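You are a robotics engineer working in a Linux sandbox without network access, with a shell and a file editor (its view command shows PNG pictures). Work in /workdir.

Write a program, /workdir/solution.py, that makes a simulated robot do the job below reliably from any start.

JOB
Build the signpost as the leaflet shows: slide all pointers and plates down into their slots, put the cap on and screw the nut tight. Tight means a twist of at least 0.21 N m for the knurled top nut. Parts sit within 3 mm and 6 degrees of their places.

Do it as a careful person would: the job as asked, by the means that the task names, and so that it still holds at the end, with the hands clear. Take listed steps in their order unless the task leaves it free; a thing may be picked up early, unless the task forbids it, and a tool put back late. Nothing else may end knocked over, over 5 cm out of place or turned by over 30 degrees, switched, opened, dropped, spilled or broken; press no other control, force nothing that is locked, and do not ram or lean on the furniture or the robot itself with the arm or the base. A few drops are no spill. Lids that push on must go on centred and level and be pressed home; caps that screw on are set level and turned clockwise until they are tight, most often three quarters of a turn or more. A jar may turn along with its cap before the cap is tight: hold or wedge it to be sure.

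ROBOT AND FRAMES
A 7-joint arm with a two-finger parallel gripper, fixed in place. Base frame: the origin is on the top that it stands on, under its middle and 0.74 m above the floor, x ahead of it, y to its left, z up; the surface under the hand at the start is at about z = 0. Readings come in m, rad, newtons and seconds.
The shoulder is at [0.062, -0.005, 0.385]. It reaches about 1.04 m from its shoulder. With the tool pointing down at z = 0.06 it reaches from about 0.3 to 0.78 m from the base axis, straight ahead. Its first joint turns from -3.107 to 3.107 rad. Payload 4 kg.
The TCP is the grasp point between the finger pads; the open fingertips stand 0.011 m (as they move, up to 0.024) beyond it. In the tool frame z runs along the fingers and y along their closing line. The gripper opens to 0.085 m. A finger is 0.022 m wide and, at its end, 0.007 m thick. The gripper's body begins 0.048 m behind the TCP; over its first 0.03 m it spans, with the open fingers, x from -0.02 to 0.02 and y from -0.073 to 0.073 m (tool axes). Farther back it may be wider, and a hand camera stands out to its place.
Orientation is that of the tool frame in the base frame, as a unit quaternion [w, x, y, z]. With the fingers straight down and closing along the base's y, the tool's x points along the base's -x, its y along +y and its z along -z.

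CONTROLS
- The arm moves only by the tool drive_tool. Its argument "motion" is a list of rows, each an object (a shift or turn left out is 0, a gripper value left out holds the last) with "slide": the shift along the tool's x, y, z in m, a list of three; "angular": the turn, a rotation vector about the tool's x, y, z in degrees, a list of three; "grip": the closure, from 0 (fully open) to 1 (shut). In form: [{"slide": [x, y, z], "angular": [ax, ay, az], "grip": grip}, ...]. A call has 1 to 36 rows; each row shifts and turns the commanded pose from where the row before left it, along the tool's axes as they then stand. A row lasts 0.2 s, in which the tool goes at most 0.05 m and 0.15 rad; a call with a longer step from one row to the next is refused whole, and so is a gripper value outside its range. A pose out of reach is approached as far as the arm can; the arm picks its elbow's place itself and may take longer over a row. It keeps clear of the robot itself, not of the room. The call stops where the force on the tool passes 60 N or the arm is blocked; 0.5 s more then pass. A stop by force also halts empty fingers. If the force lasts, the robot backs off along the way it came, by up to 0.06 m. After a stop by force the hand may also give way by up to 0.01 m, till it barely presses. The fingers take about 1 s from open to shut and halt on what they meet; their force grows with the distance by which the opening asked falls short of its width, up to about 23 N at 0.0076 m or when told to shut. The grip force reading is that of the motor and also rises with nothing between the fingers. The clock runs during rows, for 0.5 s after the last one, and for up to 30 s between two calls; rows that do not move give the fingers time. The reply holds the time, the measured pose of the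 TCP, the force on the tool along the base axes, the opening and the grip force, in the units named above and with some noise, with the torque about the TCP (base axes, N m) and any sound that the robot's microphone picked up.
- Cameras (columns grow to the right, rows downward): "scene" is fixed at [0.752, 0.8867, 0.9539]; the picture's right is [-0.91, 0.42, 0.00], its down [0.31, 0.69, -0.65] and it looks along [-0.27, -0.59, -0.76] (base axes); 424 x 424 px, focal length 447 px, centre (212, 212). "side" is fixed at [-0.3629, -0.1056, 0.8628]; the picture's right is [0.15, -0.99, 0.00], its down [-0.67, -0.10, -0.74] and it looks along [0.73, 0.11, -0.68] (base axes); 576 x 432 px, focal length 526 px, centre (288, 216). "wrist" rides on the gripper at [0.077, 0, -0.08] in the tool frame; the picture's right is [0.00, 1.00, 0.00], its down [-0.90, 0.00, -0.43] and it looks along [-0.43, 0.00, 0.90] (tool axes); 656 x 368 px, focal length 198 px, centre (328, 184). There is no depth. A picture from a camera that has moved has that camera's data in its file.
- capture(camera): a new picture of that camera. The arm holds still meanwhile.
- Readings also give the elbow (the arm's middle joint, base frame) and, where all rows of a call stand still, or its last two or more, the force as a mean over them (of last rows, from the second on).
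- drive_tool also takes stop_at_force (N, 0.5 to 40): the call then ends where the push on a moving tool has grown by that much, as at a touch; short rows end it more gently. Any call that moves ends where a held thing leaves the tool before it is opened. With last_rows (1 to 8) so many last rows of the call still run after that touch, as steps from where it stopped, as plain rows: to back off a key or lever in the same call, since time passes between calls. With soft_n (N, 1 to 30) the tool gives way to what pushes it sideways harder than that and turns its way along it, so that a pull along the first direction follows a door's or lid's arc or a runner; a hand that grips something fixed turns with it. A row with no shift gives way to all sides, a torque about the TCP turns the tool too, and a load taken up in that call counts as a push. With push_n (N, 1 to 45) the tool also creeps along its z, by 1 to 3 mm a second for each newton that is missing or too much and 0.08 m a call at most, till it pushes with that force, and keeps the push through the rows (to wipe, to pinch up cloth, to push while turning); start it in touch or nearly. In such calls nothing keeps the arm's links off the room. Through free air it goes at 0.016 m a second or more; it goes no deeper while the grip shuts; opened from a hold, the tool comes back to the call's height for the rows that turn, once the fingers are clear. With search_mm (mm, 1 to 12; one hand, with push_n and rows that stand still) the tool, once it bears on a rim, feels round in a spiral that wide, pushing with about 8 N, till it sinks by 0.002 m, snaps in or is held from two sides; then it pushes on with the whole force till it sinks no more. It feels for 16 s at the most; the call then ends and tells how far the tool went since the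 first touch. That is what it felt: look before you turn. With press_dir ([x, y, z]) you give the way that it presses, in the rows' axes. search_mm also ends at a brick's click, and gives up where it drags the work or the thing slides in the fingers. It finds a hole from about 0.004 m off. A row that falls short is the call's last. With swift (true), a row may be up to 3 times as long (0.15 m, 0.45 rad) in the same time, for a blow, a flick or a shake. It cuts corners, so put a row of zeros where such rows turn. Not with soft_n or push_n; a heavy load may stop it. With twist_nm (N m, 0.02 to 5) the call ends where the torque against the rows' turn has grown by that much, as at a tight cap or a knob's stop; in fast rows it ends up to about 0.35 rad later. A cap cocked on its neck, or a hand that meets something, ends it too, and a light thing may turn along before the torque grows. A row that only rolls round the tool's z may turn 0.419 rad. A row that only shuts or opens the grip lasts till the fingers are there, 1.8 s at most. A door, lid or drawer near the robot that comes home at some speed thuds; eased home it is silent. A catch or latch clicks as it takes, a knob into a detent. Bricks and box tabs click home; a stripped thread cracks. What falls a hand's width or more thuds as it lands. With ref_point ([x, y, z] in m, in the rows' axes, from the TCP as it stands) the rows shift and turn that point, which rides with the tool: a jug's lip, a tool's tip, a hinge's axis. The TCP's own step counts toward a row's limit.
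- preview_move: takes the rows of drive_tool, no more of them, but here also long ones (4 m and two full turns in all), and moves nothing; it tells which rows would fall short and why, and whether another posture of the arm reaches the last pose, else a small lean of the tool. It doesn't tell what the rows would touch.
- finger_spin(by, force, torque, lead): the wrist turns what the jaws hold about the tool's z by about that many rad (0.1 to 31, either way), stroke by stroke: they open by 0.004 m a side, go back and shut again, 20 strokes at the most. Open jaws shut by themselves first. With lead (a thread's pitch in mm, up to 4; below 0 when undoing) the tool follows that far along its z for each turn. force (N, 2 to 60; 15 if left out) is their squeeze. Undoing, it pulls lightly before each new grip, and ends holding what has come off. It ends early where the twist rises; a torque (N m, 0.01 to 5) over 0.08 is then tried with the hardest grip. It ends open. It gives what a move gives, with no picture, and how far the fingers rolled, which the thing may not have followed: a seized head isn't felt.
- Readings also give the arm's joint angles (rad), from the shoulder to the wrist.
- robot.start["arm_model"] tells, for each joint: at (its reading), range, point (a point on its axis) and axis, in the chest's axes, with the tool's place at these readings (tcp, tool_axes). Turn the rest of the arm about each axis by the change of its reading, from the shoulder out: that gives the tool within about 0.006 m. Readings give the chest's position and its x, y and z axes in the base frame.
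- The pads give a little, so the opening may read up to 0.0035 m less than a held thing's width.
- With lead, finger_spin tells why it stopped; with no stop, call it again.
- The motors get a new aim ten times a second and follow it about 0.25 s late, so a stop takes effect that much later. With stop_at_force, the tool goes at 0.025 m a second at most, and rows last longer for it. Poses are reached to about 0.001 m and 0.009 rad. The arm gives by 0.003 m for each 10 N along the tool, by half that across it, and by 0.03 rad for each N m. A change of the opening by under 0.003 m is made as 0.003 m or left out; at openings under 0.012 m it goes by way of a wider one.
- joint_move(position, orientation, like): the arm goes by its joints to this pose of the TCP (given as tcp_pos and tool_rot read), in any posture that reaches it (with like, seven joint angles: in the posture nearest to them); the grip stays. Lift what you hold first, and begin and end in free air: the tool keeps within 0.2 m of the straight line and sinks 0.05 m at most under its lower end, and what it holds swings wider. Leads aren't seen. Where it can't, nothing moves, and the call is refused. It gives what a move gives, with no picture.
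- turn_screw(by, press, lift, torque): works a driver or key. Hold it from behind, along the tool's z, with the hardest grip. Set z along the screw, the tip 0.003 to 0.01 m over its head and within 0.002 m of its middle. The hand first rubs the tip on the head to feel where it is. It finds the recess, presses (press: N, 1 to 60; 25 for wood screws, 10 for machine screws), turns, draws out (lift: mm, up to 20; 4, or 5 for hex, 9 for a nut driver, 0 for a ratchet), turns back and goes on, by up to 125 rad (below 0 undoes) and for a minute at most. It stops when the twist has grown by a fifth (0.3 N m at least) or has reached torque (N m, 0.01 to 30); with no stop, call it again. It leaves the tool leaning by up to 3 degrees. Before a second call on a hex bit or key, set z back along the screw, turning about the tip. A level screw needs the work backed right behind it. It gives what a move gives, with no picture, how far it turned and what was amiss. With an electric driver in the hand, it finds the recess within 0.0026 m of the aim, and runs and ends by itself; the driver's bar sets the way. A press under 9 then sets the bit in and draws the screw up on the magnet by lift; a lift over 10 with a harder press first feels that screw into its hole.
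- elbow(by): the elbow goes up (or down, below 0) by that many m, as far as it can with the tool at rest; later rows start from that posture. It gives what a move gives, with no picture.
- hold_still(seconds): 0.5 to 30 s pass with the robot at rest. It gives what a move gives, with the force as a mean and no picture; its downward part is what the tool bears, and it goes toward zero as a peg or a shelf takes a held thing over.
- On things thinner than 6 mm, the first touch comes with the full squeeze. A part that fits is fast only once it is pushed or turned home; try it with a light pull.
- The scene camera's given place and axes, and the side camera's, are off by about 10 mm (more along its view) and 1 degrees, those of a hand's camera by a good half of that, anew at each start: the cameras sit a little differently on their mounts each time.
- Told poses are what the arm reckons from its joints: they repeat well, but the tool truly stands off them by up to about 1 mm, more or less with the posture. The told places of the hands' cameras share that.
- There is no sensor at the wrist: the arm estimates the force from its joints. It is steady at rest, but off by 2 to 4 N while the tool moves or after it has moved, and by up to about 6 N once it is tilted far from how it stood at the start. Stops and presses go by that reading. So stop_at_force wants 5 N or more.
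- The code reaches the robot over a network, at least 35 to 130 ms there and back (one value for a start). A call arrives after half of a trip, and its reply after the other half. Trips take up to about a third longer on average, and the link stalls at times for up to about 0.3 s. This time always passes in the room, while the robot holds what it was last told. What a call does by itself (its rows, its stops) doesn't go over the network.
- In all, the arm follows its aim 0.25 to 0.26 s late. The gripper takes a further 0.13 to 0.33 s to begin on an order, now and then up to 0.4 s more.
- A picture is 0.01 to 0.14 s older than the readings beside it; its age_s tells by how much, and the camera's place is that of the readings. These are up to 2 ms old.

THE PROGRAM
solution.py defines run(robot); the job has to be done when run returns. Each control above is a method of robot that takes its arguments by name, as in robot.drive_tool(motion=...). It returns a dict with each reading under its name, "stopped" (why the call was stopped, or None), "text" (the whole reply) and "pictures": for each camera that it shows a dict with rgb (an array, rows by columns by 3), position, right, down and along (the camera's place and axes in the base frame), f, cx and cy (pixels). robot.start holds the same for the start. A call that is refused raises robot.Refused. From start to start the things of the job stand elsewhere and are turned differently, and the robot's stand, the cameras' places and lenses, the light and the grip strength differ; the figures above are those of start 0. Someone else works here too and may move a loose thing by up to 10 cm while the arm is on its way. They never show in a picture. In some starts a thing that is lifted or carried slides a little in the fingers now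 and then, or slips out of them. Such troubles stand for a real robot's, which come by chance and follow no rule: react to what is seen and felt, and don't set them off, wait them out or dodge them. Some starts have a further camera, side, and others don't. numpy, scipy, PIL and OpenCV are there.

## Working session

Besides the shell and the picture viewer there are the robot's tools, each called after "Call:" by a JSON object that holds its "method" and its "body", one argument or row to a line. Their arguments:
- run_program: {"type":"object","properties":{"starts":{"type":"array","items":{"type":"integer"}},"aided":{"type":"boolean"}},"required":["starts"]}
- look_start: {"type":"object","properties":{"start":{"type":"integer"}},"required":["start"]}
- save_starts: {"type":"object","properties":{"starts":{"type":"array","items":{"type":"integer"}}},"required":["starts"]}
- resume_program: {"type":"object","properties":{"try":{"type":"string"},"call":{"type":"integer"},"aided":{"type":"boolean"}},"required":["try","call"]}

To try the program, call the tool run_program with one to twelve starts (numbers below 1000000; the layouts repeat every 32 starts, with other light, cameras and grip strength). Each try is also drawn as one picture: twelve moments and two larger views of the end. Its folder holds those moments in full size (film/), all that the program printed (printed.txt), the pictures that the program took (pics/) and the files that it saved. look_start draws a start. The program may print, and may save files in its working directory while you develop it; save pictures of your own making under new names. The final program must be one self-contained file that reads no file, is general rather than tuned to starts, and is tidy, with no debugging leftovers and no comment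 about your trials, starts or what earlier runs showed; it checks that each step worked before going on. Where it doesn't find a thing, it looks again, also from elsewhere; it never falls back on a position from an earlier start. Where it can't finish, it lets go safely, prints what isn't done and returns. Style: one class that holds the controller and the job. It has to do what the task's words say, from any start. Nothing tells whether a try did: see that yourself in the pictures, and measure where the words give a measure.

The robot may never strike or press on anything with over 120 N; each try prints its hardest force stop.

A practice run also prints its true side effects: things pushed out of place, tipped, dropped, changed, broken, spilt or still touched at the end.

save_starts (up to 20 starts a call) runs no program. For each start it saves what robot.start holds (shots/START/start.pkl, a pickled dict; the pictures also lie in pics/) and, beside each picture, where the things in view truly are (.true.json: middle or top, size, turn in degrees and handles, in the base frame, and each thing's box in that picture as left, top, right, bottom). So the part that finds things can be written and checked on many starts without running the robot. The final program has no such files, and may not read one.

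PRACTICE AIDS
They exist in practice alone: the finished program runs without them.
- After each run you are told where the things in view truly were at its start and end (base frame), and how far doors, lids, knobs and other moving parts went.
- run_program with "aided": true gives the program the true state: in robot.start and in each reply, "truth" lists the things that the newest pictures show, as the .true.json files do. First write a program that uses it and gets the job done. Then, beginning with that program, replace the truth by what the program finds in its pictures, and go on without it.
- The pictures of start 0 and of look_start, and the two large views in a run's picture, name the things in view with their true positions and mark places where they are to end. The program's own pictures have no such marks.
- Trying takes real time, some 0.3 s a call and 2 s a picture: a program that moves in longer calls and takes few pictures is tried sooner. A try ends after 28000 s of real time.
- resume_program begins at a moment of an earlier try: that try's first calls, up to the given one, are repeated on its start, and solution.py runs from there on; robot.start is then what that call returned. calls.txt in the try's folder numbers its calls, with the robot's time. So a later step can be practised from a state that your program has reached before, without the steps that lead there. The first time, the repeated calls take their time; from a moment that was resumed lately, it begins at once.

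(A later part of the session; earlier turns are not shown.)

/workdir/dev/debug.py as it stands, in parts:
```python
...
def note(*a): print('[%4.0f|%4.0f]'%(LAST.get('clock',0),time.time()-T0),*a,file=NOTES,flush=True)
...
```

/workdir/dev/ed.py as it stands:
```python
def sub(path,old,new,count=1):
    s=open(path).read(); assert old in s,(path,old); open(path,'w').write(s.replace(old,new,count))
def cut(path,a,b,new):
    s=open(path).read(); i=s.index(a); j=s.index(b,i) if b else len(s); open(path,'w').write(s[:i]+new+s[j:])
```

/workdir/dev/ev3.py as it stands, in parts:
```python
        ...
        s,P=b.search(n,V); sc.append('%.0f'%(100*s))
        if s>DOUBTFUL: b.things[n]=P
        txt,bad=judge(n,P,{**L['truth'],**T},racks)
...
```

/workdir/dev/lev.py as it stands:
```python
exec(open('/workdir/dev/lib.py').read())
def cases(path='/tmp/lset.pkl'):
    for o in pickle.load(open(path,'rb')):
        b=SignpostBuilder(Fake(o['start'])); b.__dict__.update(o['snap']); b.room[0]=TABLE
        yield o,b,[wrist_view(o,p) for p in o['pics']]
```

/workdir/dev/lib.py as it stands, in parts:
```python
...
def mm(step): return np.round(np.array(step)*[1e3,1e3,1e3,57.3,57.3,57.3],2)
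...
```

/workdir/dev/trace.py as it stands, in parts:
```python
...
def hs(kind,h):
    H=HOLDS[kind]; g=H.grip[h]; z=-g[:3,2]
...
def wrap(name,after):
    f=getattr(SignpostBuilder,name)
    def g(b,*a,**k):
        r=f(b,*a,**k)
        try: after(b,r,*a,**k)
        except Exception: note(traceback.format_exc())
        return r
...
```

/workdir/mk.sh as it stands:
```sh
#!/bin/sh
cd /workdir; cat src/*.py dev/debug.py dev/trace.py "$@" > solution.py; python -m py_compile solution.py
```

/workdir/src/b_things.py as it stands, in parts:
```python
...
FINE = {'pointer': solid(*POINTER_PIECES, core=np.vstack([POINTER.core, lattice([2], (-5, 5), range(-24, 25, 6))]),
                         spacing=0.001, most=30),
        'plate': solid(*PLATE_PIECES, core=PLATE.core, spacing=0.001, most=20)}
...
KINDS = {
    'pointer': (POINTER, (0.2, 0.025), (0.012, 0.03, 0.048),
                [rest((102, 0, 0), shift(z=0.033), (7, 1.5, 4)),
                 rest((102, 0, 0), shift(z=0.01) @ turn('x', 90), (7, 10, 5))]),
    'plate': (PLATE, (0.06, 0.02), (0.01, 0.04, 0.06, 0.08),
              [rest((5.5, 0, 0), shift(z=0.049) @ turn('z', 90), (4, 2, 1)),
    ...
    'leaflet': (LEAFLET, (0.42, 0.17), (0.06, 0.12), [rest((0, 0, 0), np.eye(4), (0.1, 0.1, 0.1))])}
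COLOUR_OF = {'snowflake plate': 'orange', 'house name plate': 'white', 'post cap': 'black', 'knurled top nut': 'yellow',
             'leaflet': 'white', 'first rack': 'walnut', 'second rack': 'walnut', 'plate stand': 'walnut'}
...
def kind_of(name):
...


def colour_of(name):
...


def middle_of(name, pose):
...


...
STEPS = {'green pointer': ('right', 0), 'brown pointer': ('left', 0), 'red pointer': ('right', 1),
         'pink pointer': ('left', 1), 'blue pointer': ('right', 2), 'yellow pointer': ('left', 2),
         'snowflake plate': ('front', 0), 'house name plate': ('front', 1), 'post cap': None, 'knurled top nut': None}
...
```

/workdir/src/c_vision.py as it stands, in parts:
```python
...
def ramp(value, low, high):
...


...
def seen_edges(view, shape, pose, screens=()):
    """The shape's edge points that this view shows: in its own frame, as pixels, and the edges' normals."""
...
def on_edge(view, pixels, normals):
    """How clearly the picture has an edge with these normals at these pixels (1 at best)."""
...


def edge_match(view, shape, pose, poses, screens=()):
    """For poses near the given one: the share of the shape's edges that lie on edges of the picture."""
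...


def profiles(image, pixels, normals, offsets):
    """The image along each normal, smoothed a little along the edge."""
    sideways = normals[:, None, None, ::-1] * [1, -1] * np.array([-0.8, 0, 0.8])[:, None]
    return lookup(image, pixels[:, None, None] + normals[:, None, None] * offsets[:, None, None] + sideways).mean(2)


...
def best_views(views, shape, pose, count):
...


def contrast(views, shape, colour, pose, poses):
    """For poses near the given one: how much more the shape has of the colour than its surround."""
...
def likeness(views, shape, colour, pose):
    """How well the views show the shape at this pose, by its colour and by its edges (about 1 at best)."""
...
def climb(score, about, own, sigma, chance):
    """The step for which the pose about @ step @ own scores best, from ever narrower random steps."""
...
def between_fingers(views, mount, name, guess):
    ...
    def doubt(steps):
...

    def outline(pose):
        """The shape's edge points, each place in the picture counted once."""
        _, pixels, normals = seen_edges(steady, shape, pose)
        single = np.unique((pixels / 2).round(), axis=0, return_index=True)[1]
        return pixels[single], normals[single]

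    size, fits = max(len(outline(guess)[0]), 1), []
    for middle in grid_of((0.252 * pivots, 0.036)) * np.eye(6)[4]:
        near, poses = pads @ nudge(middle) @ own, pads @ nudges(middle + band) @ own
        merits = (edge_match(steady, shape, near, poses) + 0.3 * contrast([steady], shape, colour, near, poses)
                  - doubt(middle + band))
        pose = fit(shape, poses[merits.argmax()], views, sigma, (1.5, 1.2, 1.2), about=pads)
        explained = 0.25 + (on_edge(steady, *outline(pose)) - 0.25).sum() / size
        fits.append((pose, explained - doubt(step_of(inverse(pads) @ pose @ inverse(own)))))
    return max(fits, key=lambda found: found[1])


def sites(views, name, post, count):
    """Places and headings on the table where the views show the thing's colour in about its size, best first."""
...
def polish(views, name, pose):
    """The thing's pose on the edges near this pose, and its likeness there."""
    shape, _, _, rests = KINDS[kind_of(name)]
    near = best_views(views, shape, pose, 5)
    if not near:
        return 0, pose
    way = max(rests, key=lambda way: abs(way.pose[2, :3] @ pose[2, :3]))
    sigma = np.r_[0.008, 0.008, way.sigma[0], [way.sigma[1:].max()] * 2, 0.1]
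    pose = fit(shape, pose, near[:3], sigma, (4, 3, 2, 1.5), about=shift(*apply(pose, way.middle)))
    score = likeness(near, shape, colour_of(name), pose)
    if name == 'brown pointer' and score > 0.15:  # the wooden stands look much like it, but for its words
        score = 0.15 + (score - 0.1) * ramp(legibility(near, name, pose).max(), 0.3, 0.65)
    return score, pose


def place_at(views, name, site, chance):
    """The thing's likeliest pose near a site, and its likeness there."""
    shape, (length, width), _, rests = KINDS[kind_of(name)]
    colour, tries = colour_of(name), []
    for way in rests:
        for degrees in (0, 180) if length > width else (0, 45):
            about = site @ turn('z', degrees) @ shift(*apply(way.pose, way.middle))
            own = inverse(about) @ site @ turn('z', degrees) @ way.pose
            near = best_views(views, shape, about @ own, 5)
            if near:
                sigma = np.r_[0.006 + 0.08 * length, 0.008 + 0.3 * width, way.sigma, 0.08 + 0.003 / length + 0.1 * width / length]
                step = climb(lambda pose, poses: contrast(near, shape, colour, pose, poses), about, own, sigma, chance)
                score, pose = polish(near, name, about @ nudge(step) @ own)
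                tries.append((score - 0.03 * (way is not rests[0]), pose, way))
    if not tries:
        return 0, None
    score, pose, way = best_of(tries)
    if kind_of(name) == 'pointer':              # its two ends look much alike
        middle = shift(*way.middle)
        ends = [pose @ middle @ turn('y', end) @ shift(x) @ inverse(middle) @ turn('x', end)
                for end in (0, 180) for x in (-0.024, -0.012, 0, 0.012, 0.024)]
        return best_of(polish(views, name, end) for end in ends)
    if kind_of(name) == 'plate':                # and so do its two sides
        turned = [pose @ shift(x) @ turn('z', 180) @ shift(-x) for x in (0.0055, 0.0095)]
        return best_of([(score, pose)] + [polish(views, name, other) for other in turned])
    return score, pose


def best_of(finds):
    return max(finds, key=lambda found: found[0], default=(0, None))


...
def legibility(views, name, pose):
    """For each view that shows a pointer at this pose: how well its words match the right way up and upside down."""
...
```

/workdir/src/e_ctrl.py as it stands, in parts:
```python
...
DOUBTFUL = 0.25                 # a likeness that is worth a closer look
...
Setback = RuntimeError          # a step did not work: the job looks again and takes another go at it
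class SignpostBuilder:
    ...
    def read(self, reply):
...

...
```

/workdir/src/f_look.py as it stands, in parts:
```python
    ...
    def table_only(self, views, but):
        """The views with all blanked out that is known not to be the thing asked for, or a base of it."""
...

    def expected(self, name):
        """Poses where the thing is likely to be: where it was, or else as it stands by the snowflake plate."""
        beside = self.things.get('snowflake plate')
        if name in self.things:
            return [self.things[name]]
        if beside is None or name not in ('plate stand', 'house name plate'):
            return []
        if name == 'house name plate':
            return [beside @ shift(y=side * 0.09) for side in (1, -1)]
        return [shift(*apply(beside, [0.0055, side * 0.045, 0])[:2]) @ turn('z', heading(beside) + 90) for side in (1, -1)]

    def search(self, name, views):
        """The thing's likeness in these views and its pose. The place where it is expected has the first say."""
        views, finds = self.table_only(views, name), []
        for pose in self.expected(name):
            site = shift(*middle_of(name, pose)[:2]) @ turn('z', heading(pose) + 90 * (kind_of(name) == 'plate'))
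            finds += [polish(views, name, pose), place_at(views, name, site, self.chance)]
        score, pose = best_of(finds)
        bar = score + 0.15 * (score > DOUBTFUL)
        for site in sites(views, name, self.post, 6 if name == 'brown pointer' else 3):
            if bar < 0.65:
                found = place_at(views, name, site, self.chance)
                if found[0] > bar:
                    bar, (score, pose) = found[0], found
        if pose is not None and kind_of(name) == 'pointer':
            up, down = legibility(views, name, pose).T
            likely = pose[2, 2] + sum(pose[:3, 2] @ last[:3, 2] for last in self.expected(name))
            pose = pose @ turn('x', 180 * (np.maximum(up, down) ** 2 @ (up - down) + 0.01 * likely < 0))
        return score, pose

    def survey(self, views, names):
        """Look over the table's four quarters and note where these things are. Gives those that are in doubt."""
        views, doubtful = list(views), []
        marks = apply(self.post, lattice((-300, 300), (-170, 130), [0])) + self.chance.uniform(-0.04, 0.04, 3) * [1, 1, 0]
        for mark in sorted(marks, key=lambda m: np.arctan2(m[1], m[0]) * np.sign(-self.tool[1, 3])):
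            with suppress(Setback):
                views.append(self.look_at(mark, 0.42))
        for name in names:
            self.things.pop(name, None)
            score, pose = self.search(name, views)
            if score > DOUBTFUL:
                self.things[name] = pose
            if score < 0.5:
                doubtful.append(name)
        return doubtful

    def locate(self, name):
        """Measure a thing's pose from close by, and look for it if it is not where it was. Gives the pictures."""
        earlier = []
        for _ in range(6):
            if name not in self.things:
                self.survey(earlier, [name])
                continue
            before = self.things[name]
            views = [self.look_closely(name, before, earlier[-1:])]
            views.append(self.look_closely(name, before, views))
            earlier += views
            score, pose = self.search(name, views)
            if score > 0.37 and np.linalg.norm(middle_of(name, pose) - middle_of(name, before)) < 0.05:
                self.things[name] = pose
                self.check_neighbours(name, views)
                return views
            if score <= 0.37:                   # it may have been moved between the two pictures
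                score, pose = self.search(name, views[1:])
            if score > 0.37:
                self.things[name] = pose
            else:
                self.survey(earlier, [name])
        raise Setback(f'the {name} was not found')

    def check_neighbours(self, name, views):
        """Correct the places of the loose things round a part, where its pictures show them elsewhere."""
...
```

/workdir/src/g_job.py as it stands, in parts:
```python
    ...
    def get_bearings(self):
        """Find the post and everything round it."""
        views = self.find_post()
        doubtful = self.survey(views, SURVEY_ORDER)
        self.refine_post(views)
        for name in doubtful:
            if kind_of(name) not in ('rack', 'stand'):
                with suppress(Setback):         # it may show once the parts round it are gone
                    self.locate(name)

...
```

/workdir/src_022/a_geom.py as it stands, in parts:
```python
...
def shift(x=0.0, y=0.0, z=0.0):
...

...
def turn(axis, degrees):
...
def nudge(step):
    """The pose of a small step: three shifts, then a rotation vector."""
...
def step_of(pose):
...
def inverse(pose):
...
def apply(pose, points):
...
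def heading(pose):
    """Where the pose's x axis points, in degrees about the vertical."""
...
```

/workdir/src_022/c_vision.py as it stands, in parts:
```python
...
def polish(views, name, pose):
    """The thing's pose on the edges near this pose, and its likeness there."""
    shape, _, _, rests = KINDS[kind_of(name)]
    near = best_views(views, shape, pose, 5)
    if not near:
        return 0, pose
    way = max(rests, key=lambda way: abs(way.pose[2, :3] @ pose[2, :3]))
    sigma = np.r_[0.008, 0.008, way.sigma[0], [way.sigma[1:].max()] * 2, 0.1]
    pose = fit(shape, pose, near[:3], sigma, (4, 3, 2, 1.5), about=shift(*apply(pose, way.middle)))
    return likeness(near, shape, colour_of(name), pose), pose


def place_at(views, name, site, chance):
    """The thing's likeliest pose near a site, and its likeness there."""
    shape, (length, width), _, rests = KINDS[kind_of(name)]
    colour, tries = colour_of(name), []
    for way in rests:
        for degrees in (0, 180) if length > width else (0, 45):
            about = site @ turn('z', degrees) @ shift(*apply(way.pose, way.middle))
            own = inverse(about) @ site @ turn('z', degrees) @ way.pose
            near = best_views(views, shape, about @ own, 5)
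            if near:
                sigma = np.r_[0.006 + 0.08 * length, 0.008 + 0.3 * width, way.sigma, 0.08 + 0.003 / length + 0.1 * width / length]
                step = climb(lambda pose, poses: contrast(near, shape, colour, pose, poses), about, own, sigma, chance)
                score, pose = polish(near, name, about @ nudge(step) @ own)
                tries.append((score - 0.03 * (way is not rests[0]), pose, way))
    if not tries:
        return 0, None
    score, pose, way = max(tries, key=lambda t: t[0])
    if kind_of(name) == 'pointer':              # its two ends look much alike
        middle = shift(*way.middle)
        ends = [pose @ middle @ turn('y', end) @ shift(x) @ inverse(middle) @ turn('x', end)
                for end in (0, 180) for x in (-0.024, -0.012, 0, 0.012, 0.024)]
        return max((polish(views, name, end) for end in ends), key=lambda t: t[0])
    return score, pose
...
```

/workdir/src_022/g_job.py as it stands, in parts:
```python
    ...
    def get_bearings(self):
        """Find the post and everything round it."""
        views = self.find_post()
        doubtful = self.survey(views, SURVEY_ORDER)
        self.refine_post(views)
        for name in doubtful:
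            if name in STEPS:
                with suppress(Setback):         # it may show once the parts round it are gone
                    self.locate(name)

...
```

```bash
cd /workdir && python - <<'E'
exec(open('dev/ed.py').read())
f='src/c_vision.py'
sub(f,"        score = 0.15 + (score - 0.1) * ramp(legibility(near, name, pose).max(), 0.3, 0.65)","        score = min(score, 0.7) * (0.3 + 0.85 * ramp(legibility(near, name, pose).max(), 0.3, 0.7))")
sub(f,'''                score, pose = polish(near, name, about @ nudge(step) @ own)
''','''                score, pose = best_of(polish(near, name, about @ nudge(step) @ turn('z', off) @ own) for off in (0, -8, 8))
''')
E
export OMP_NUM_THREADS=1 OPENBLAS_NUM_THREADS=1; time (python dev/ev3.py '022_* 00[6-9]_start1[0-8] 00[6-9]_start2[1-9] 00[6-9]_start3[01]' 0 & python dev/ev3.py '022_* 00[6-9]_start1[0-8] 00[6-9]_start2[1-9] 00[6-9]_start3[01]' 1; wait)
```

```text
007_start10 16s 86 66 77 71 71 75 74 43 73 80 84 74 56 45 
     snowflake plate 0.74 d=[ 8.  3. -7.] yaw=-179 tilt=0/0
006_start23 20s 74 69 70 70 66 84 68 68 74 64 82 81 54 50
007_start11 19s 81 70 65 60 72 79 73 51 64 80 86 72 51 46 
     snowflake plate 0.73 d=[-3. -7. -6.] yaw=-178 tilt=1/0
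007_start12 23s 83 76 68 49 82 73 79 54 68 58 89 75 65 48
008_start14 20s 74 72 55 73 56 68 67 51 61 73 84 78 53 42 
     red pointer 0.55 d=[ 3.  2. -5.] yaw=-2 tilt=81/90
008_start15 23s 82 78 76 72 70 64 68 71 59 61 81 75 52 49
008_start17 20s 76 77 78 65 81 71 75 44 68 80 86 75 50 48 
     snowflake plate 0.75 d=[-5. -8. -6.] yaw=-179 tilt=1/0
008_start16 27s 42 72 50 55 66 71 74 68 69 52 74 77 57 40 
     leaflet 0.42 d=[46. 26. -0.] yaw=22 tilt=0/0 
     pink pointer 0.55 d=[ -5. -10.   5.] yaw=-0 tilt=8/8 
     snowflake plate 0.74 d=[-10.  -1.  -5.] yaw=-178 tilt=0/0 
     house name plate 0.68 d=[ 396. -701.  -52.] yaw=-93 tilt=85/0
008_start21 30s 77 68 73 59 60 82 77 35 77 62 86 69 52 50
008_start18 30s 77 65 60 60 61 78 64 71 57 32 74 74 51 48 
     brown pointer 0.32 d=[-31.  25. -36.] yaw=-1 tilt=95/0
008_start24 17s 80 77 76 66 66 58 68 54 71 74 86 83 59 55
008_start22 16s 75 73 79 68 66 81 72 71 66 67 85 84 55 49 
     snowflake plate 0.72 d=[ 7.  2. -7.] yaw=-180 tilt=1/0
008_start26 27s 77 67 73 80 66 70 74 52 72 64 85 80 60 49
008_start25 28s 46 75 66 73 63 81 73 52 76 57 83 69 50 52 
     leaflet 0.46 d=[ 2. 27. -0.] yaw=-10 tilt=0/0 
     snowflake plate 0.73 d=[-3.  8. -3.] yaw=177 tilt=0/0
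009_start28 21s 72 80 75 74 67 76 73 66 73 62 84 85 54 46
009_start27 29s 78 62 77 76 64 78 74 38 69 49 85 69 47 45 
     snowflake plate 0.74 d=[ 1. 10. -7.] yaw=-176 tilt=1/0
009_start30 25s 83 73 71 70 59 77 71 54 75 15 77 73 50 47 
     snowflake plate 0.71 d=[10.  1. -7.] yaw=-176 tilt=1/0 
     brown pointer 0.15 d=[ 29. 738.  -7.] yaw=-0 tilt=0/0
009_start29 21s 76 70 71 71 65 79 69 52 73 67 83 81 63 45
022_start1 27s 77 77 85 69 74 78 59 79 61 56 77 83 64 52
009_start31 35s 79 70 81 64 62 50 54 40 77 51 80 78 54 44
022_start19 23s 83 61 72 69 78 84 69 62 51 15 85 74 45 48 
     plate stand 0.51 d=[54. 99. -0.] yaw=-3 tilt=0/0 
     brown pointer 0.15 d=[ 12. -21.  12.] yaw=15 tilt=3/83
022_start17 18s 73 75 80 65 79 71 67 40 68 75 85 73 54 47
022_start20 22s 73 74 77 83 75 87 67 68 75 35 82 85 55 53 
     brown pointer 0.35 d=[10.  3.  2.] yaw=-180 tilt=2/3
022_start2 28s 66 73 60 64 73 80 58 63 71 58 83 72 59 56 
     leaflet 0.66 d=[-4. 44. -0.] yaw=-0 tilt=0/0 
     snowflake plate 0.58 d=[ 8.  2. -5.] yaw=-177 tilt=1/0
022_start26 27s 83 70 70 82 66 66 68 45 74 61 88 78 58 49
022_start23 27s 68 71 76 68 65 84 62 65 76 50 81 80 55 53 
     snowflake plate 0.62 d=[ 6. -0. -3.] yaw=-177 tilt=0/0
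022_start4 24s 78 73 80 71 72 71 75 56 70 24 85 84 58 51 
     brown pointer 0.24 d=[  8.  19. -20.] yaw=179 tilt=86/0
022_start3 16s 81 77 77 71 65 83 62 65 80 80 86 85 52 42 
     blue pointer 0.65 d=[ 4. -6.  1.] yaw=-180 tilt=4/0 
     snowflake plate 0.62 d=[-5. -7. -5.] yaw=-179 tilt=1/0
022_start6 26s 89 67 73 65 66 84 73 47 75 67 82 81 53 53 
     snowflake plate 0.73 d=[ 0. -9. -4.] yaw=-178 tilt=1/0
022_start5 24s 87 79 77 73 75 62 76 26 75 43 85 75 59 52 
     snowflake plate 0.76 d=[ 8.  3. -7.] yaw=-179 tilt=1/0 
     house name plate 0.26 d=[ 8.  2. -1.] yaw=180 tilt=1/0
022_start9 24s 80 61 70 62 77 63 57 46 68 67 78 70 55 49 
     snowflake plate 0.57 d=[-8. -1. -4.] yaw=-180 tilt=1/0
real	6m26.860s
user	12m13.732s
sys	0m3.099s
```

```bash
cd /workdir && cat > dev/lev3.py <<'E'
exec(open('dev/lev.py').read())
def expl(vs,P):
    t=0
    for v in vs:
        _,px,nm=seen_edges(v,FINE['plate'],P)
        if len(px):
            s=np.unique((px/2).round(),axis=0,return_index=True)[1]; t+=(on_edge(v,px[s],nm[s])-.25).sum()
    return t
for o,b,vs in cases():
    n=o['name']
    if kind_of(n)!='plate': continue
    ws=b.table_only(vs,n); s,P=polish(ws,n,o['true'])
    f,Q=best_of(polish(ws,n,P@shift(x)@turn('z',180)@shift(-x)) for x in (.0055,.0095))
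    print(o['run'],o['n'],n[:5],'%.2f %.2f'%(s,f),'%.0f %.0f'%(expl(ws,P),expl(ws,Q)),[apply(inverse(P),v.pose[:3,3]).round(2).tolist() for v in vs],mm(step_of(inverse(P)@Q))[:3])
E
python dev/lev3.py
```

```text
021_start0 290 snowf 0.71 0.60 111 53 [[0.12, -0.03, 0.15], [-0.05, -0.06, 0.17]] [19.11 -0.06  0.05]
021_start0 326 house 0.58 0.51 113 58 [[0.09, 0.01, 0.18], [-0.06, 0.05, 0.18]] [19.11  0.01 -0.03]
021_start4 165 snowf 0.00 0.00 0 -1 [[0.02, 0.04, 0.19], [0.02, -0.05, 0.19]] [11.  0.  0.]
021_start7 238 snowf 0.74 0.62 59 30 [[-0.23, -0.12, 0.33], [0.11, 0.06, 0.14]] [18.43 -0.28 -0.76]
021_start7 273 snowf 0.80 0.67 130 57 [[0.08, -0.0, 0.17], [-0.08, -0.0, 0.17]] [19.01  0.22  0.01]
021_start7 309 house 0.48 0.43 78 40 [[-0.04, 0.06, 0.17], [0.12, 0.13, 0.09]] [18.62  0.21  1.21]
021_start7 335 house 0.66 0.54 123 46 [[0.09, -0.0, 0.17], [-0.11, 0.04, 0.15]] [18.96 -0.06 -0.04]
021_start8 287 snowf 0.77 0.63 121 52 [[-0.07, -0.01, 0.17], [0.12, -0.02, 0.15]] [19.08  0.02  0.01]
021_start8 319 house 0.62 0.51 108 41 [[-0.08, -0.01, 0.18], [0.12, -0.02, 0.15]] [19.    0.02 -0.01]
022_start17 31 house 0.60 0.52 128 64 [[0.09, -0.0, 0.17], [-0.1, 0.03, 0.15]] [18.99 -0.02 -0.03]
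022_start17 370 snowf 0.78 0.69 110 59 [[-0.07, -0.0, 0.17], [0.12, 0.04, 0.14]] [18.96  0.    0.06]
022_start17 406 house 0.59 0.49 99 38 [[0.12, 0.04, 0.15], [-0.08, -0.0, 0.17]] [19.08  0.02 -0.03]
022_start26 146 house 0.45 0.39 84 44 [[0.08, 0.03, 0.17], [-0.11, -0.0, 0.15]] [19.2   0.01 -0.28]
022_start26 159 house 0.44 0.40 97 49 [[0.09, 0.03, 0.17], [-0.1, -0.0, 0.15]] [19.29 -0.03 -0.4 ]
022_start26 172 house 0.45 0.40 107 49 [[0.09, 0.03, 0.17], [-0.09, 0.04, 0.15]] [19.3  -0.04 -0.53]
022_start26 400 snowf 0.72 0.63 115 47 [[0.12, 0.04, 0.15], [-0.07, -0.03, 0.17]] [19.44  0.14 -0.05]
022_start26 480 house 0.58 0.49 103 39 [[-0.07, 0.0, 0.17], [0.12, 0.04, 0.15]] [19.66  0.    0.11]
022_start5 34 house 0.56 0.48 118 47 [[0.09, 0.0, 0.17], [-0.1, -0.04, 0.15]] [19.04 -0.17 -0.02]
022_start6 132 snowf 0.87 0.81 77 41 [[-0.11, 0.02, 0.15], [0.11, 0.05, 0.15]] [18.86  0.26 -0.01]
```

```bash
cd /workdir && python - <<'E'
exec(open('dev/ed.py').read())
f='src/c_vision.py'
cut(f,"    score = likeness(near, shape, colour_of(name), pose)\n    if name == 'brown","def best_of",'''    return likeness(near, shape, colour_of(name), pose), pose


def place_at(views, name, site, chance):
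    """The thing's likeliest pose near a site, and its likeness there."""
    shape, (length, width), _, rests = KINDS[kind_of(name)]
    colour, tries = colour_of(name), []
    for way, degrees in product(rests, (0, 180) if length > width else (0, 45)):
        about = site @ turn('z', degrees) @ shift(*apply(way.pose, way.middle))
        own = inverse(about) @ site @ turn('z', degrees) @ way.pose
        near = best_views(views, shape, about @ own, 5)
        if near:
            sigma = np.r_[0.006 + 0.08 * length, 0.008 + 0.3 * width, way.sigma, 0.08 + (0.003 + 0.1 * width) / length]
            step = climb(lambda pose, poses: contrast(near, shape, colour, pose, poses), about, own, sigma, chance)
            score, pose = best_of(polish(near, name, about @ nudge(step) @ turn('z', off) @ own) for off in (0, -8, 8))
            tries.append((score - 0.03 * (way is not rests[0]), pose))
    score, pose = best_of(tries)
    if pose is None or kind_of(name) not in ALIKE:
        return score, pose
    tries, near = [polish(views, name, pose @ other) for other in ALIKE[kind_of(name)]], best_views(views, shape, pose, 3)
    edges = np.array([sum(explained(view, FINE[kind_of(name)], pose)[0] for view in near) for _, pose in tries])
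    return tries[np.argmax([score for score, _ in tries] + 0.3 * edges / max(edges.max(), 1))]


''')
sub(f,"def profiles(",'''def explained(view, shape, pose):
    """How much of the picture's edges the shape accounts for at this pose, and in how many places it should."""
    _, pixels, normals = seen_edges(view, shape, pose)
    if not len(pixels):
        return 0, 1
    single = np.unique((pixels / 2).round(), axis=0, return_index=True)[1]
    return (on_edge(view, pixels[single], normals[single]) - 0.25).sum(), len(single)


def profiles(''')
cut(f,"    def outline(pose):","    for middle in grid_of","    size, fits = explained(steady, shape, guess)[1], []\n")
sub(f,'''        explained = 0.25 + (on_edge(steady, *outline(pose)) - 0.25).sum() / size
        fits.append((pose, explained - doubt(''','''        match = 0.25 + explained(steady, shape, pose)[0] / size
        fits.append((pose, match - doubt(''')
sub('src/b_things.py',"COLOUR_OF = ",'''# Poses, from a part's own, in which it looks much the same: a pointer's two ends, a plate's two sides.
ALIKE = {'pointer': [shift(0.102 + x) @ turn('z', end) @ shift(-0.102)
                     for end in (0, 180) for x in (-0.024, -0.012, 0, 0.012, 0.024)],
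         'plate': [np.eye(4)] + [shift(x) @ turn('z', 180) @ shift(-x) for x in (0.0055, 0.0095)]}
COLOUR_OF = ''')
f='src/f_look.py'
cut(f,"        views, finds = self.table_only(views, name), []","        if pose is not None and kind_of(name) == 'pointer':",'''        views, finds = self.table_only(views, name), []

        def weighed(score, pose):
            if name == 'brown pointer' and pose is not None:    # the wooden stands look much like it, but for its words
                score = min(score, 0.7) * (0.3 + 0.85 * ramp(legibility(views, name, pose).max(), 0.3, 0.65))
            return score, pose

        for pose in self.expected(name):
            site = shift(*middle_of(name, pose)[:2]) @ turn('z', heading(pose) + 90 * (kind_of(name) == 'plate'))
            finds += [weighed(*polish(views, name, pose)), weighed(*place_at(views, name, site, self.chance))]
        score, pose = best_of(finds)
        bar = score + 0.3 * (score > DOUBTFUL)
        for site in sites(views, name, self.post, 6 if name == 'brown pointer' else 3) if bar < 0.7 else []:
            found = weighed(*place_at(views, name, site, self.chance))
            if found[0] > bar:
                bar, (score, pose) = found[0], found
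''')
E
export OMP_NUM_THREADS=1 OPENBLAS_NUM_THREADS=1; P='022_* 007_start1[01] 008_start1[678] 009_start3[01]'; time (python dev/ev3.py "$P" 0 & python dev/ev3.py "$P" 1; wait)
```

```text
007_start11 30s 81 71 65 60 72 79 71 50 64 79 86 72 51 46
007_start10 31s 86 67 77 71 72 76 72 43 72 80 84 74 56 48
008_start17 30s 76 73 78 65 81 71 74 42 68 80 86 76 50 47
008_start16 31s 42 72 51 55 66 71 70 70 70 52 74 77 58 41 
     leaflet 0.42 d=[46. 26. -0.] yaw=22 tilt=0/0 
     house name plate 0.70 d=[ 392. -707.  -46.] yaw=-106 tilt=105/0
009_start30 27s 83 76 70 70 60 80 72 55 76 8 77 73 50 47 
     brown pointer 0.08 d=[ -2.  -0. -19.] yaw=-3 tilt=3/0
008_start18 27s 79 66 60 60 61 78 62 70 57 49 73 74 51 46
022_start1 26s 77 77 86 69 74 82 58 76 60 17 78 83 60 52 
     brown pointer 0.17 d=[17. -0. -8.] yaw=176 tilt=11/0
009_start31 30s 79 69 81 64 61 50 52 39 77 55 80 78 54 44
022_start19 25s 83 61 72 69 78 84 68 61 51 15 85 74 45 48 
     plate stand 0.51 d=[54. 99. -0.] yaw=-3 tilt=0/0 
     brown pointer 0.15 d=[-47. -93.  24.] yaw=10 tilt=2/83
022_start17 26s 73 75 80 65 79 72 65 43 69 75 85 73 54 47
022_start20 26s 73 74 77 83 75 87 66 68 75 48 82 85 55 53
022_start2 26s 88 74 60 64 73 80 58 63 71 58 83 72 59 56
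022_start26 28s 83 70 71 82 68 66 68 45 72 61 88 78 58 48
022_start23 28s 88 71 76 68 65 84 61 64 77 52 80 80 55 53
022_start4 28s 78 73 80 71 72 72 74 56 70 16 85 83 58 53 
     brown pointer 0.16 d=[  5.   7. -23.] yaw=-0 tilt=92/0
022_start3 25s 81 77 77 72 73 83 61 64 80 21 86 85 52 42 
     blue pointer 0.73 d=[ 17. -25.   6.] yaw=180 tilt=7/0 
     brown pointer 0.21 d=[ 3. -5.  8.] yaw=179 tilt=8/90
022_start6 29s 89 67 73 65 66 84 73 44 74 67 82 81 53 53
022_start5 30s 87 80 78 73 75 62 74 31 72 46 85 75 59 52
022_start9 28s 80 61 70 62 77 63 56 43 69 67 78 70 55 49
real	4m47.093s
user	8m54.080s
sys	0m2.060s
```

```bash
cd /workdir && python - <<'E'
exec(open('dev/ed.py').read())
f='src/f_look.py'
cut(f,"    def expected(","    def search(",'''    def expected(self, name):
        """Poses where the thing is likely to be: where it was, or for a plate beside the other one."""
        if name in self.things:
            return [self.things[name]]
        beside = self.things.get('snowflake plate')
        return [beside @ shift(y=y) for y in (0.09, -0.09)] if name == 'house name plate' and beside is not None else []

    def stand_under_plates(self):
        """The stand shows too little of itself while the plates are in it, but they tell where it is."""
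        plates = [self.things.get(name) for name in STEPS if kind_of(name) == 'plate']
        if all(pose is not None and pose[2, 3] > 0.04 for pose in plates):
            a, b = (pose[:2, 3] + 0.0055 * pose[:2, 0] for pose in plates)
            if np.linalg.norm(a - b) < 0.12:
                return shift(*(a + b) / 2) @ turn('z', np.degrees(np.arctan2(*(a - b)[::-1])))
        return None

''')
sub(f,"        views, finds = self.table_only(views, name), []\n","        if name == 'plate stand' and self.stand_under_plates() is not None:\n            return 1, self.stand_under_plates()\n        views, finds = self.table_only(views, name), []\n")
sub(f,'''            if score > DOUBTFUL:
                self.things[name] = pose
''','''            if score > (0.05 if name in STEPS else DOUBTFUL):
                self.things[name] = pose
''')
sub(f,"        raise Setback(f'the {name} was not found')\n\n    def check_n","        self.things.pop(name, None)\n        raise Setback(f'the {name} was not found')\n\n    def check_n")
sub('src/g_job.py',"            if kind_of(name) not in ('rack', 'stand'):\n                with suppress","            if name in STEPS:\n                with suppress")
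sub('dev/ev3.py',"if s>DOUBTFUL:","if s>(.05 if n in STEPS else DOUBTFUL):")
s=open('dev/trace.py').read()
s+='''
_lk=likeness
def likeness(v,sh,c,P):
    r=_lk(v,sh,c,P); LK[:]=[round(float(r),2),len(v),round(float(edge_match(v[0],sh,P,P[None])[0]),2) if len(v)==1 else None]; return r
LK=[]
wrap('pick',lambda b,r,n,v,e:note(b.robot.n,' picked',hs(kind_of(n),b.hold),'last',LK))
'''
open('dev/trace.py','w').write(s)
E
./mk.sh dev/full.py
```

```text
(no output)
```

Call:
{"method": "run_program", "body": {
  "starts": [1,2,3,4,5,9,19,20,13,12],
  "aided": true
}}

```text
start 1: the program ran to its end; ended at 1080 s after 494 calls; force stops 0; side effects: none; picture: runs/023_start1/film.png
truly, at the start (base frame, m): yellow pointer middle [0.153, 0.233, 0.033], turned -93.0 degrees; pink pointer middle [0.06, 0.44, 0.04], turned -166.0 degrees; brown pointer middle [0.073, 0.387, 0.04], turned -166.0 degrees; blue pointer middle [0.767, 0.285, 0.04], turned -150.0 degrees; red pointer middle [0.746, 0.156, 0.028], turned -164.0 degrees; green pointer middle [0.765, 0.442, 0.028], turned 13.0 degrees; snowflake plate middle [0.376, 0.349, 0.051], turned -69.0 degrees; house name plate middle [0.292, 0.317, 0.051], turned -69.0 degrees; post cap middle [0.523, 0.224, 0.008], turned 108.0 degrees; knurled top nut middle [0.429, 0.233, 0.013], turned 101.0 degrees
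truly, at the end (base frame, m): yellow pointer middle [0.386, 0.34, 0.186], turned 180.0 degrees; pink pointer middle [0.386, 0.34, 0.131], turned 180.0 degrees; brown pointer middle [0.386, 0.34, 0.076], turned 180.0 degrees; blue pointer middle [0.614, 0.339, 0.186], turned 0.0 degrees; red pointer middle [0.614, 0.34, 0.131], turned 0.0 degrees; green pointer middle [0.614, 0.34, 0.076], turned 0.0 degrees; snowflake plate middle [0.501, 0.323, 0.091], turned -91.0 degrees; house name plate middle [0.5, 0.323, 0.174], turned -90.0 degrees; post cap middle [0.501, 0.34, 0.225], turned 180.0 degrees; knurled top nut middle [0.5, 0.34, 0.246], turned 72.0 degrees; plate stand middle [0.334, 0.333, 0.013], turned 21.0 degrees

start 2: the program ran to its end; ended at 1009 s after 490 calls; force stops 0; side effects: none; picture: runs/023_start2/film.png
truly, at the start (base frame, m): yellow pointer middle [0.407, 0.132, 0.028], turned 173.0 degrees; pink pointer middle [0.226, -0.003, 0.04], turned -73.0 degrees; brown pointer middle [0.219, 0.216, 0.028], turned 119.0 degrees; blue pointer middle [0.239, 0.606, 0.028], turned -165.0 degrees; red pointer middle [0.4, 0.774, 0.04], turned 89.0 degrees; green pointer middle [0.156, 0.763, 0.028], turned 59.0 degrees; snowflake plate middle [0.391, 0.317, 0.051], turned 12.0 degrees; house name plate middle [0.41, 0.229, 0.051], turned 12.0 degrees; post cap middle [0.226, 0.512, 0.008], turned -67.0 degrees; knurled top nut middle [0.408, 0.483, 0.013], turned -33.0 degrees
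truly, at the end (base frame, m): yellow pointer middle [0.26, 0.286, 0.186], turned -90.0 degrees; pink pointer middle [0.26, 0.286, 0.131], turned -90.0 degrees; brown pointer middle [0.26, 0.286, 0.076], turned -90.0 degrees; blue pointer middle [0.26, 0.514, 0.186], turned 90.0 degrees; red pointer middle [0.26, 0.514, 0.131], turned 90.0 degrees; green pointer middle [0.26, 0.514, 0.076], turned 90.0 degrees; snowflake plate middle [0.277, 0.4, 0.091], turned 1.0 degrees; house name plate middle [0.277, 0.4, 0.174], turned 0.0 degrees; post cap middle [0.26, 0.4, 0.225], turned 180.0 degrees; knurled top nut middle [0.26, 0.4, 0.246], turned -52.0 degrees; plate stand middle [0.401, 0.273, 0.013], turned 102.0 degrees

start 3: the program ran to its end; ended at 1371 s after 676 calls; force stops 0; side effects: none; picture: runs/023_start3/film.png
truly, at the start (base frame, m): yellow pointer middle [-0.015, 0.376, 0.01], turned -107.0 degrees; pink pointer middle [0.284, 0.183, 0.028], turned -19.0 degrees; brown pointer middle [0.18, 0.485, 0.005], turned 136.0 degrees; blue pointer middle [0.582, -0.277, 0.028], turned -50.0 degrees; red pointer middle [0.754, -0.176, 0.04], turned 73.0 degrees; green pointer middle [0.517, 0.007, 0.028], turned 44.0 degrees; snowflake plate middle [0.305, -0.022, 0.051], turned -130.0 degrees; house name plate middle [0.237, 0.036, 0.051], turned -130.0 degrees; post cap middle [0.401, -0.152, 0.008], turned -9.0 degrees; knurled top nut middle [0.449, 0.027, 0.013], turned -117.0 degrees
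truly, at the end (base frame, m): yellow pointer middle [0.301, 0.18, 0.186], turned 135.0 degrees; pink pointer middle [0.301, 0.179, 0.131], turned 135.0 degrees; brown pointer middle [0.301, 0.18, 0.076], turned 135.0 degrees; blue pointer middle [0.463, 0.019, 0.186], turned -45.0 degrees; red pointer middle [0.463, 0.019, 0.131], turned -45.0 degrees; green pointer middle [0.462, 0.018, 0.076], turned -45.0 degrees; snowflake plate middle [0.37, 0.087, 0.091], turned -135.0 degrees; house name plate middle [0.369, 0.087, 0.174], turned -136.0 degrees; post cap middle [0.382, 0.099, 0.225], turned -45.0 degrees; knurled top nut middle [0.382, 0.099, 0.246], turned -142.0 degrees; plate stand middle [0.271, 0.007, 0.013], turned -40.0 degrees; pointer stand middle [0.125, 0.375, 0.014], turned -49.0 degrees

start 4: the program ran to its end; ended at 1036 s after 475 calls; force stops 0; side effects: none; picture: runs/023_start4/film.png
truly, at the start (base frame, m): yellow pointer middle [0.513, 0.064, 0.028], turned 134.0 degrees; pink pointer middle [0.312, 0.441, 0.034], turned 10.0 degrees; brown pointer middle [0.358, 0.029, 0.04], turned -96.0 degrees; blue pointer middle [0.267, 0.755, 0.04], turned 84.0 degrees; red pointer middle [0.424, 0.721, 0.028], turned 71.0 degrees; green pointer middle [0.313, 0.532, 0.028], turned -19.0 degrees; snowflake plate middle [0.448, 0.327, 0.051], turned 1.0 degrees; house name plate middle [0.448, 0.237, 0.051], turned 1.0 degrees; post cap middle [0.151, 0.322, 0.008], turned 108.0 degrees; knurled top nut middle [0.169, 0.589, 0.013], turned 156.0 degrees
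truly, at the end (base frame, m): yellow pointer middle [0.26, 0.286, 0.186], turned -90.0 degrees; pink pointer middle [0.26, 0.286, 0.131], turned -90.0 degrees; brown pointer middle [0.26, 0.286, 0.076], turned -90.0 degrees; blue pointer middle [0.26, 0.514, 0.186], turned 90.0 degrees; red pointer middle [0.26, 0.514, 0.131], turned 90.0 degrees; green pointer middle [0.26, 0.514, 0.076], turned 90.0 degrees; snowflake plate middle [0.277, 0.4, 0.091], turned -1.0 degrees; house name plate middle [0.277, 0.399, 0.174], turned 0.0 degrees; post cap middle [0.26, 0.4, 0.225], turned 90.0 degrees; knurled top nut middle [0.26, 0.4, 0.246], turned 132.0 degrees; plate stand middle [0.448, 0.282, 0.013], turned 91.0 degrees

start 5: the program ran to its end; ended at 1305 s after 609 calls; force stops 0; side effects: none; picture: runs/023_start5/film.png
truly, at the start (base frame, m): yellow pointer middle [0.287, -0.292, 0.04], turned 93.0 degrees; pink pointer middle [0.178, -0.228, 0.028], turned -90.0 degrees; brown pointer middle [0.309, 0.044, 0.031], turned 95.0 degrees; blue pointer middle [0.17, 0.518, 0.019], turned 138.0 degrees; red pointer middle [0.418, 0.516, 0.028], turned -101.0 degrees; green pointer middle [0.241, 0.37, 0.028], turned 7.0 degrees; snowflake plate middle [0.441, 0.097, 0.051], turned 19.0 degrees; house name plate middle [0.47, 0.012, 0.051], turned 19.0 degrees; post cap middle [0.287, 0.253, 0.008], turned -93.0 degrees; knurled top nut middle [0.212, 0.243, 0.013], turned -48.0 degrees; plate stand middle [0.456, 0.055, 0.013], turned 109.0 degrees
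truly, at the end (base frame, m): yellow pointer middle [0.26, 0.036, 0.186], turned -90.0 degrees; pink pointer middle [0.26, 0.036, 0.131], turned -90.0 degrees; brown pointer middle [0.26, 0.036, 0.076], turned -90.0 degrees; blue pointer middle [0.26, 0.264, 0.186], turned 90.0 degrees; red pointer middle [0.26, 0.264, 0.131], turned 90.0 degrees; green pointer middle [0.26, 0.264, 0.076], turned 90.0 degrees; snowflake plate middle [0.277, 0.15, 0.091], turned -1.0 degrees; house name plate middle [0.277, 0.15, 0.174], turned 0.0 degrees; post cap middle [0.26, 0.15, 0.225], turned 0.0 degrees; knurled top nut middle [0.26, 0.15, 0.246], turned 72.0 degrees; plate stand middle [0.455, 0.055, 0.013], turned 109.0 degrees

start 9: the program ran to its end; ended at 1239 s after 591 calls; force stops 0; side effects: none; picture: runs/023_start9/film.png
truly, at the start (base frame, m): yellow pointer middle [0.408, 0.684, 0.04], turned 73.0 degrees; pink pointer middle [0.523, 0.519, 0.028], turned 87.0 degrees; brown pointer middle [0.181, 0.644, 0.028], turned 78.0 degrees; blue pointer middle [0.226, -0.144, 0.005], turned -93.0 degrees; red pointer middle [0.328, 0.202, 0.028], turned 13.0 degrees; green pointer middle [0.346, -0.092, 0.04], turned -72.0 degrees; snowflake plate middle [0.232, 0.341, 0.051], turned 172.0 degrees; house name plate middle [0.245, 0.43, 0.051], turned 172.0 degrees; post cap middle [0.4, 0.083, 0.008], turned 161.0 degrees; knurled top nut middle [0.169, 0.116, 0.013], turned -143.0 degrees
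truly, at the end (base frame, m): yellow pointer middle [0.34, 0.414, 0.186], turned 90.0 degrees; pink pointer middle [0.34, 0.414, 0.131], turned 90.0 degrees; brown pointer middle [0.34, 0.414, 0.076], turned 90.0 degrees; blue pointer middle [0.34, 0.186, 0.186], turned -90.0 degrees; red pointer middle [0.34, 0.186, 0.131], turned -90.0 degrees; green pointer middle [0.34, 0.186, 0.076], turned -90.0 degrees; snowflake plate middle [0.323, 0.3, 0.091], turned -180.0 degrees; house name plate middle [0.323, 0.3, 0.174], turned 180.0 degrees; post cap middle [0.34, 0.3, 0.225], turned -180.0 degrees; knurled top nut middle [0.34, 0.3, 0.246], turned -62.0 degrees; plate stand middle [0.238, 0.385, 0.013], turned -98.0 degrees

start 19: the program ran to its end; ended at 1236 s after 648 calls; force stops 0; side effects: none; picture: runs/023_start19/film.png
truly, at the start (base frame, m): yellow pointer middle [0.615, 0.17, 0.028], turned 62.0 degrees; pink pointer middle [0.379, -0.039, 0.028], turned -87.0 degrees; brown pointer middle [0.483, 0.218, 0.01], turned -143.0 degrees; blue pointer middle [0.879, 0.348, 0.033], turned -54.0 degrees; red pointer middle [0.578, 0.562, 0.028], turned -126.0 degrees; green pointer middle [0.917, 0.5, 0.028], turned 61.0 degrees; snowflake plate middle [0.483, 0.162, 0.051], turned -52.0 degrees; house name plate middle [0.412, 0.106, 0.051], turned -52.0 degrees; post cap middle [0.636, 0.397, 0.008], turned -48.0 degrees; knurled top nut middle [0.585, 0.45, 0.013], turned 74.0 degrees
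truly, at the end (base frame, m): yellow pointer middle [0.386, 0.23, 0.186], turned -135.0 degrees; pink pointer middle [0.386, 0.231, 0.131], turned -135.0 degrees; brown pointer middle [0.386, 0.23, 0.076], turned -135.0 degrees; blue pointer middle [0.547, 0.392, 0.186], turned 45.0 degrees; red pointer middle [0.547, 0.392, 0.131], turned 45.0 degrees; green pointer middle [0.547, 0.392, 0.076], turned 45.0 degrees; snowflake plate middle [0.479, 0.299, 0.091], turned -45.0 degrees; house name plate middle [0.617, 0.232, 0.006], turned 109.0 degrees; post cap middle [0.636, 0.397, 0.008], turned -48.0 degrees; knurled top nut middle [0.716, 0.134, 0.013], turned 37.0 degrees; plate stand middle [0.447, 0.134, 0.013], turned 38.0 degrees; pointer stand middle [0.79, 0.486, 0.014], turned 40.0 degrees; pointer stand middle [0.244, 0.046, 0.014], turned 45.0 degrees
Not done: house name plate, post cap, knurled top nut

start 20: the program ran to its end; ended at 862 s after 429 calls; force stops 0; side effects: none; picture: runs/023_start20/film.png
truly, at the start (base frame, m): yellow pointer middle [0.119, 0.31, 0.019], turned 11.0 degrees; pink pointer middle [0.323, 0.127, 0.028], turned -15.0 degrees; brown pointer middle [0.606, 0.344, 0.031], turned 24.0 degrees; blue pointer middle [0.615, 0.256, 0.028], turned 174.0 degrees; red pointer middle [0.864, 0.232, 0.037], turned -69.0 degrees; green pointer middle [0.481, 0.18, 0.028], turned -83.0 degrees; snowflake plate middle [0.365, 0.217, 0.051], turned -98.0 degrees; house name plate middle [0.276, 0.23, 0.051], turned -98.0 degrees; post cap middle [0.585, 0.173, 0.008], turned -87.0 degrees; knurled top nut middle [0.491, 0.44, 0.013], turned -66.0 degrees
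truly, at the end (base frame, m): yellow pointer middle [0.061, 0.243, 0.005], turned 8.0 degrees; pink pointer middle [0.386, 0.34, 0.131], turned 180.0 degrees; brown pointer middle [0.386, 0.34, 0.076], turned 180.0 degrees; blue pointer middle [0.614, 0.34, 0.186], turned 0.0 degrees; red pointer middle [0.614, 0.339, 0.131], turned 0.0 degrees; green pointer middle [0.614, 0.339, 0.076], turned 0.0 degrees; snowflake plate middle [0.365, 0.217, 0.051], turned -98.0 degrees; house name plate middle [0.276, 0.23, 0.051], turned -98.0 degrees; post cap middle [0.585, 0.173, 0.008], turned -87.0 degrees; knurled top nut middle [0.491, 0.44, 0.013], turned -66.0 degrees; pointer stand middle [0.173, 0.405, 0.014], turned -12.0 degrees; plate stand middle [0.32, 0.223, 0.013], turned -8.0 degrees
Not done: yellow pointer, snowflake plate, house name plate, post cap, knurled top nut

start 13: the program ran to its end; ended at 1035 s after 498 calls; force stops 0; side effects: none; picture: runs/023_start13/film.png
truly, at the start (base frame, m): yellow pointer middle [0.335, 0.271, 0.032], turned -175.0 degrees; pink pointer middle [0.241, 0.434, 0.03], turned 75.0 degrees; brown pointer middle [0.336, -0.15, 0.04], turned 115.0 degrees; blue pointer middle [0.158, 0.646, 0.028], turned 107.0 degrees; red pointer middle [0.447, 0.638, 0.035], turned -150.0 degrees; green pointer middle [0.285, 0.794, 0.037], turned 100.0 degrees; snowflake plate middle [0.437, 0.196, 0.051], turned -20.0 degrees; house name plate middle [0.406, 0.112, 0.051], turned -20.0 degrees; post cap middle [0.377, 0.505, 0.008], turned -88.0 degrees; knurled top nut middle [0.456, 0.37, 0.013], turned 134.0 degrees; pointer stand middle [0.387, -0.059, 0.014], turned 102.0 degrees
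truly, at the end (base frame, m): yellow pointer middle [0.26, 0.186, 0.186], turned -90.0 degrees; pink pointer middle [0.26, 0.186, 0.131], turned -90.0 degrees; brown pointer middle [0.26, 0.186, 0.076], turned -90.0 degrees; blue pointer middle [0.26, 0.414, 0.186], turned 90.0 degrees; red pointer middle [0.26, 0.414, 0.131], turned 90.0 degrees; green pointer middle [0.26, 0.414, 0.076], turned 90.0 degrees; snowflake plate middle [0.278, 0.3, 0.091], turned 0.0 degrees; house name plate middle [0.277, 0.3, 0.174], turned 0.0 degrees; post cap middle [0.26, 0.299, 0.225], turned -90.0 degrees; knurled top nut middle [0.26, 0.3, 0.246], turned -166.0 degrees; plate stand middle [0.421, 0.154, 0.013], turned 70.0 degrees

start 12: the program ran to its end; ended at 1167 s after 561 calls; force stops 0; side effects: none; picture: runs/023_start12/film.png
truly, at the start (base frame, m): yellow pointer middle [0.219, -0.232, 0.04], turned -97.0 degrees; pink pointer middle [0.434, -0.228, 0.028], turned -84.0 degrees; brown pointer middle [0.165, -0.225, 0.04], turned -97.0 degrees; blue pointer middle [0.473, 0.522, 0.005], turned 147.0 degrees; red pointer middle [0.234, 0.281, 0.028], turned -104.0 degrees; green pointer middle [0.486, 0.245, 0.028], turned -18.0 degrees; snowflake plate middle [0.439, 0.078, 0.051], turned 4.0 degrees; house name plate middle [0.446, -0.011, 0.051], turned 4.0 degrees; post cap middle [0.341, 0.023, 0.008], turned 76.0 degrees; knurled top nut middle [0.395, 0.342, 0.013], turned -31.0 degrees; plate stand middle [0.443, 0.033, 0.013], turned 94.0 degrees
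truly, at the end (base frame, m): yellow pointer middle [0.26, 0.036, 0.186], turned -90.0 degrees; pink pointer middle [0.26, 0.036, 0.131], turned -90.0 degrees; brown pointer middle [0.26, 0.036, 0.076], turned -90.0 degrees; blue pointer middle [0.26, 0.264, 0.186], turned 90.0 degrees; red pointer middle [0.26, 0.264, 0.131], turned 90.0 degrees; green pointer middle [0.26, 0.264, 0.076], turned 90.0 degrees; snowflake plate middle [0.277, 0.15, 0.091], turned 0.0 degrees; house name plate middle [0.277, 0.15, 0.174], turned 0.0 degrees; post cap middle [0.26, 0.15, 0.225], turned 90.0 degrees; knurled top nut middle [0.26, 0.15, 0.246], turned -29.0 degrees; plate stand middle [0.443, 0.033, 0.013], turned 94.0 degrees
```

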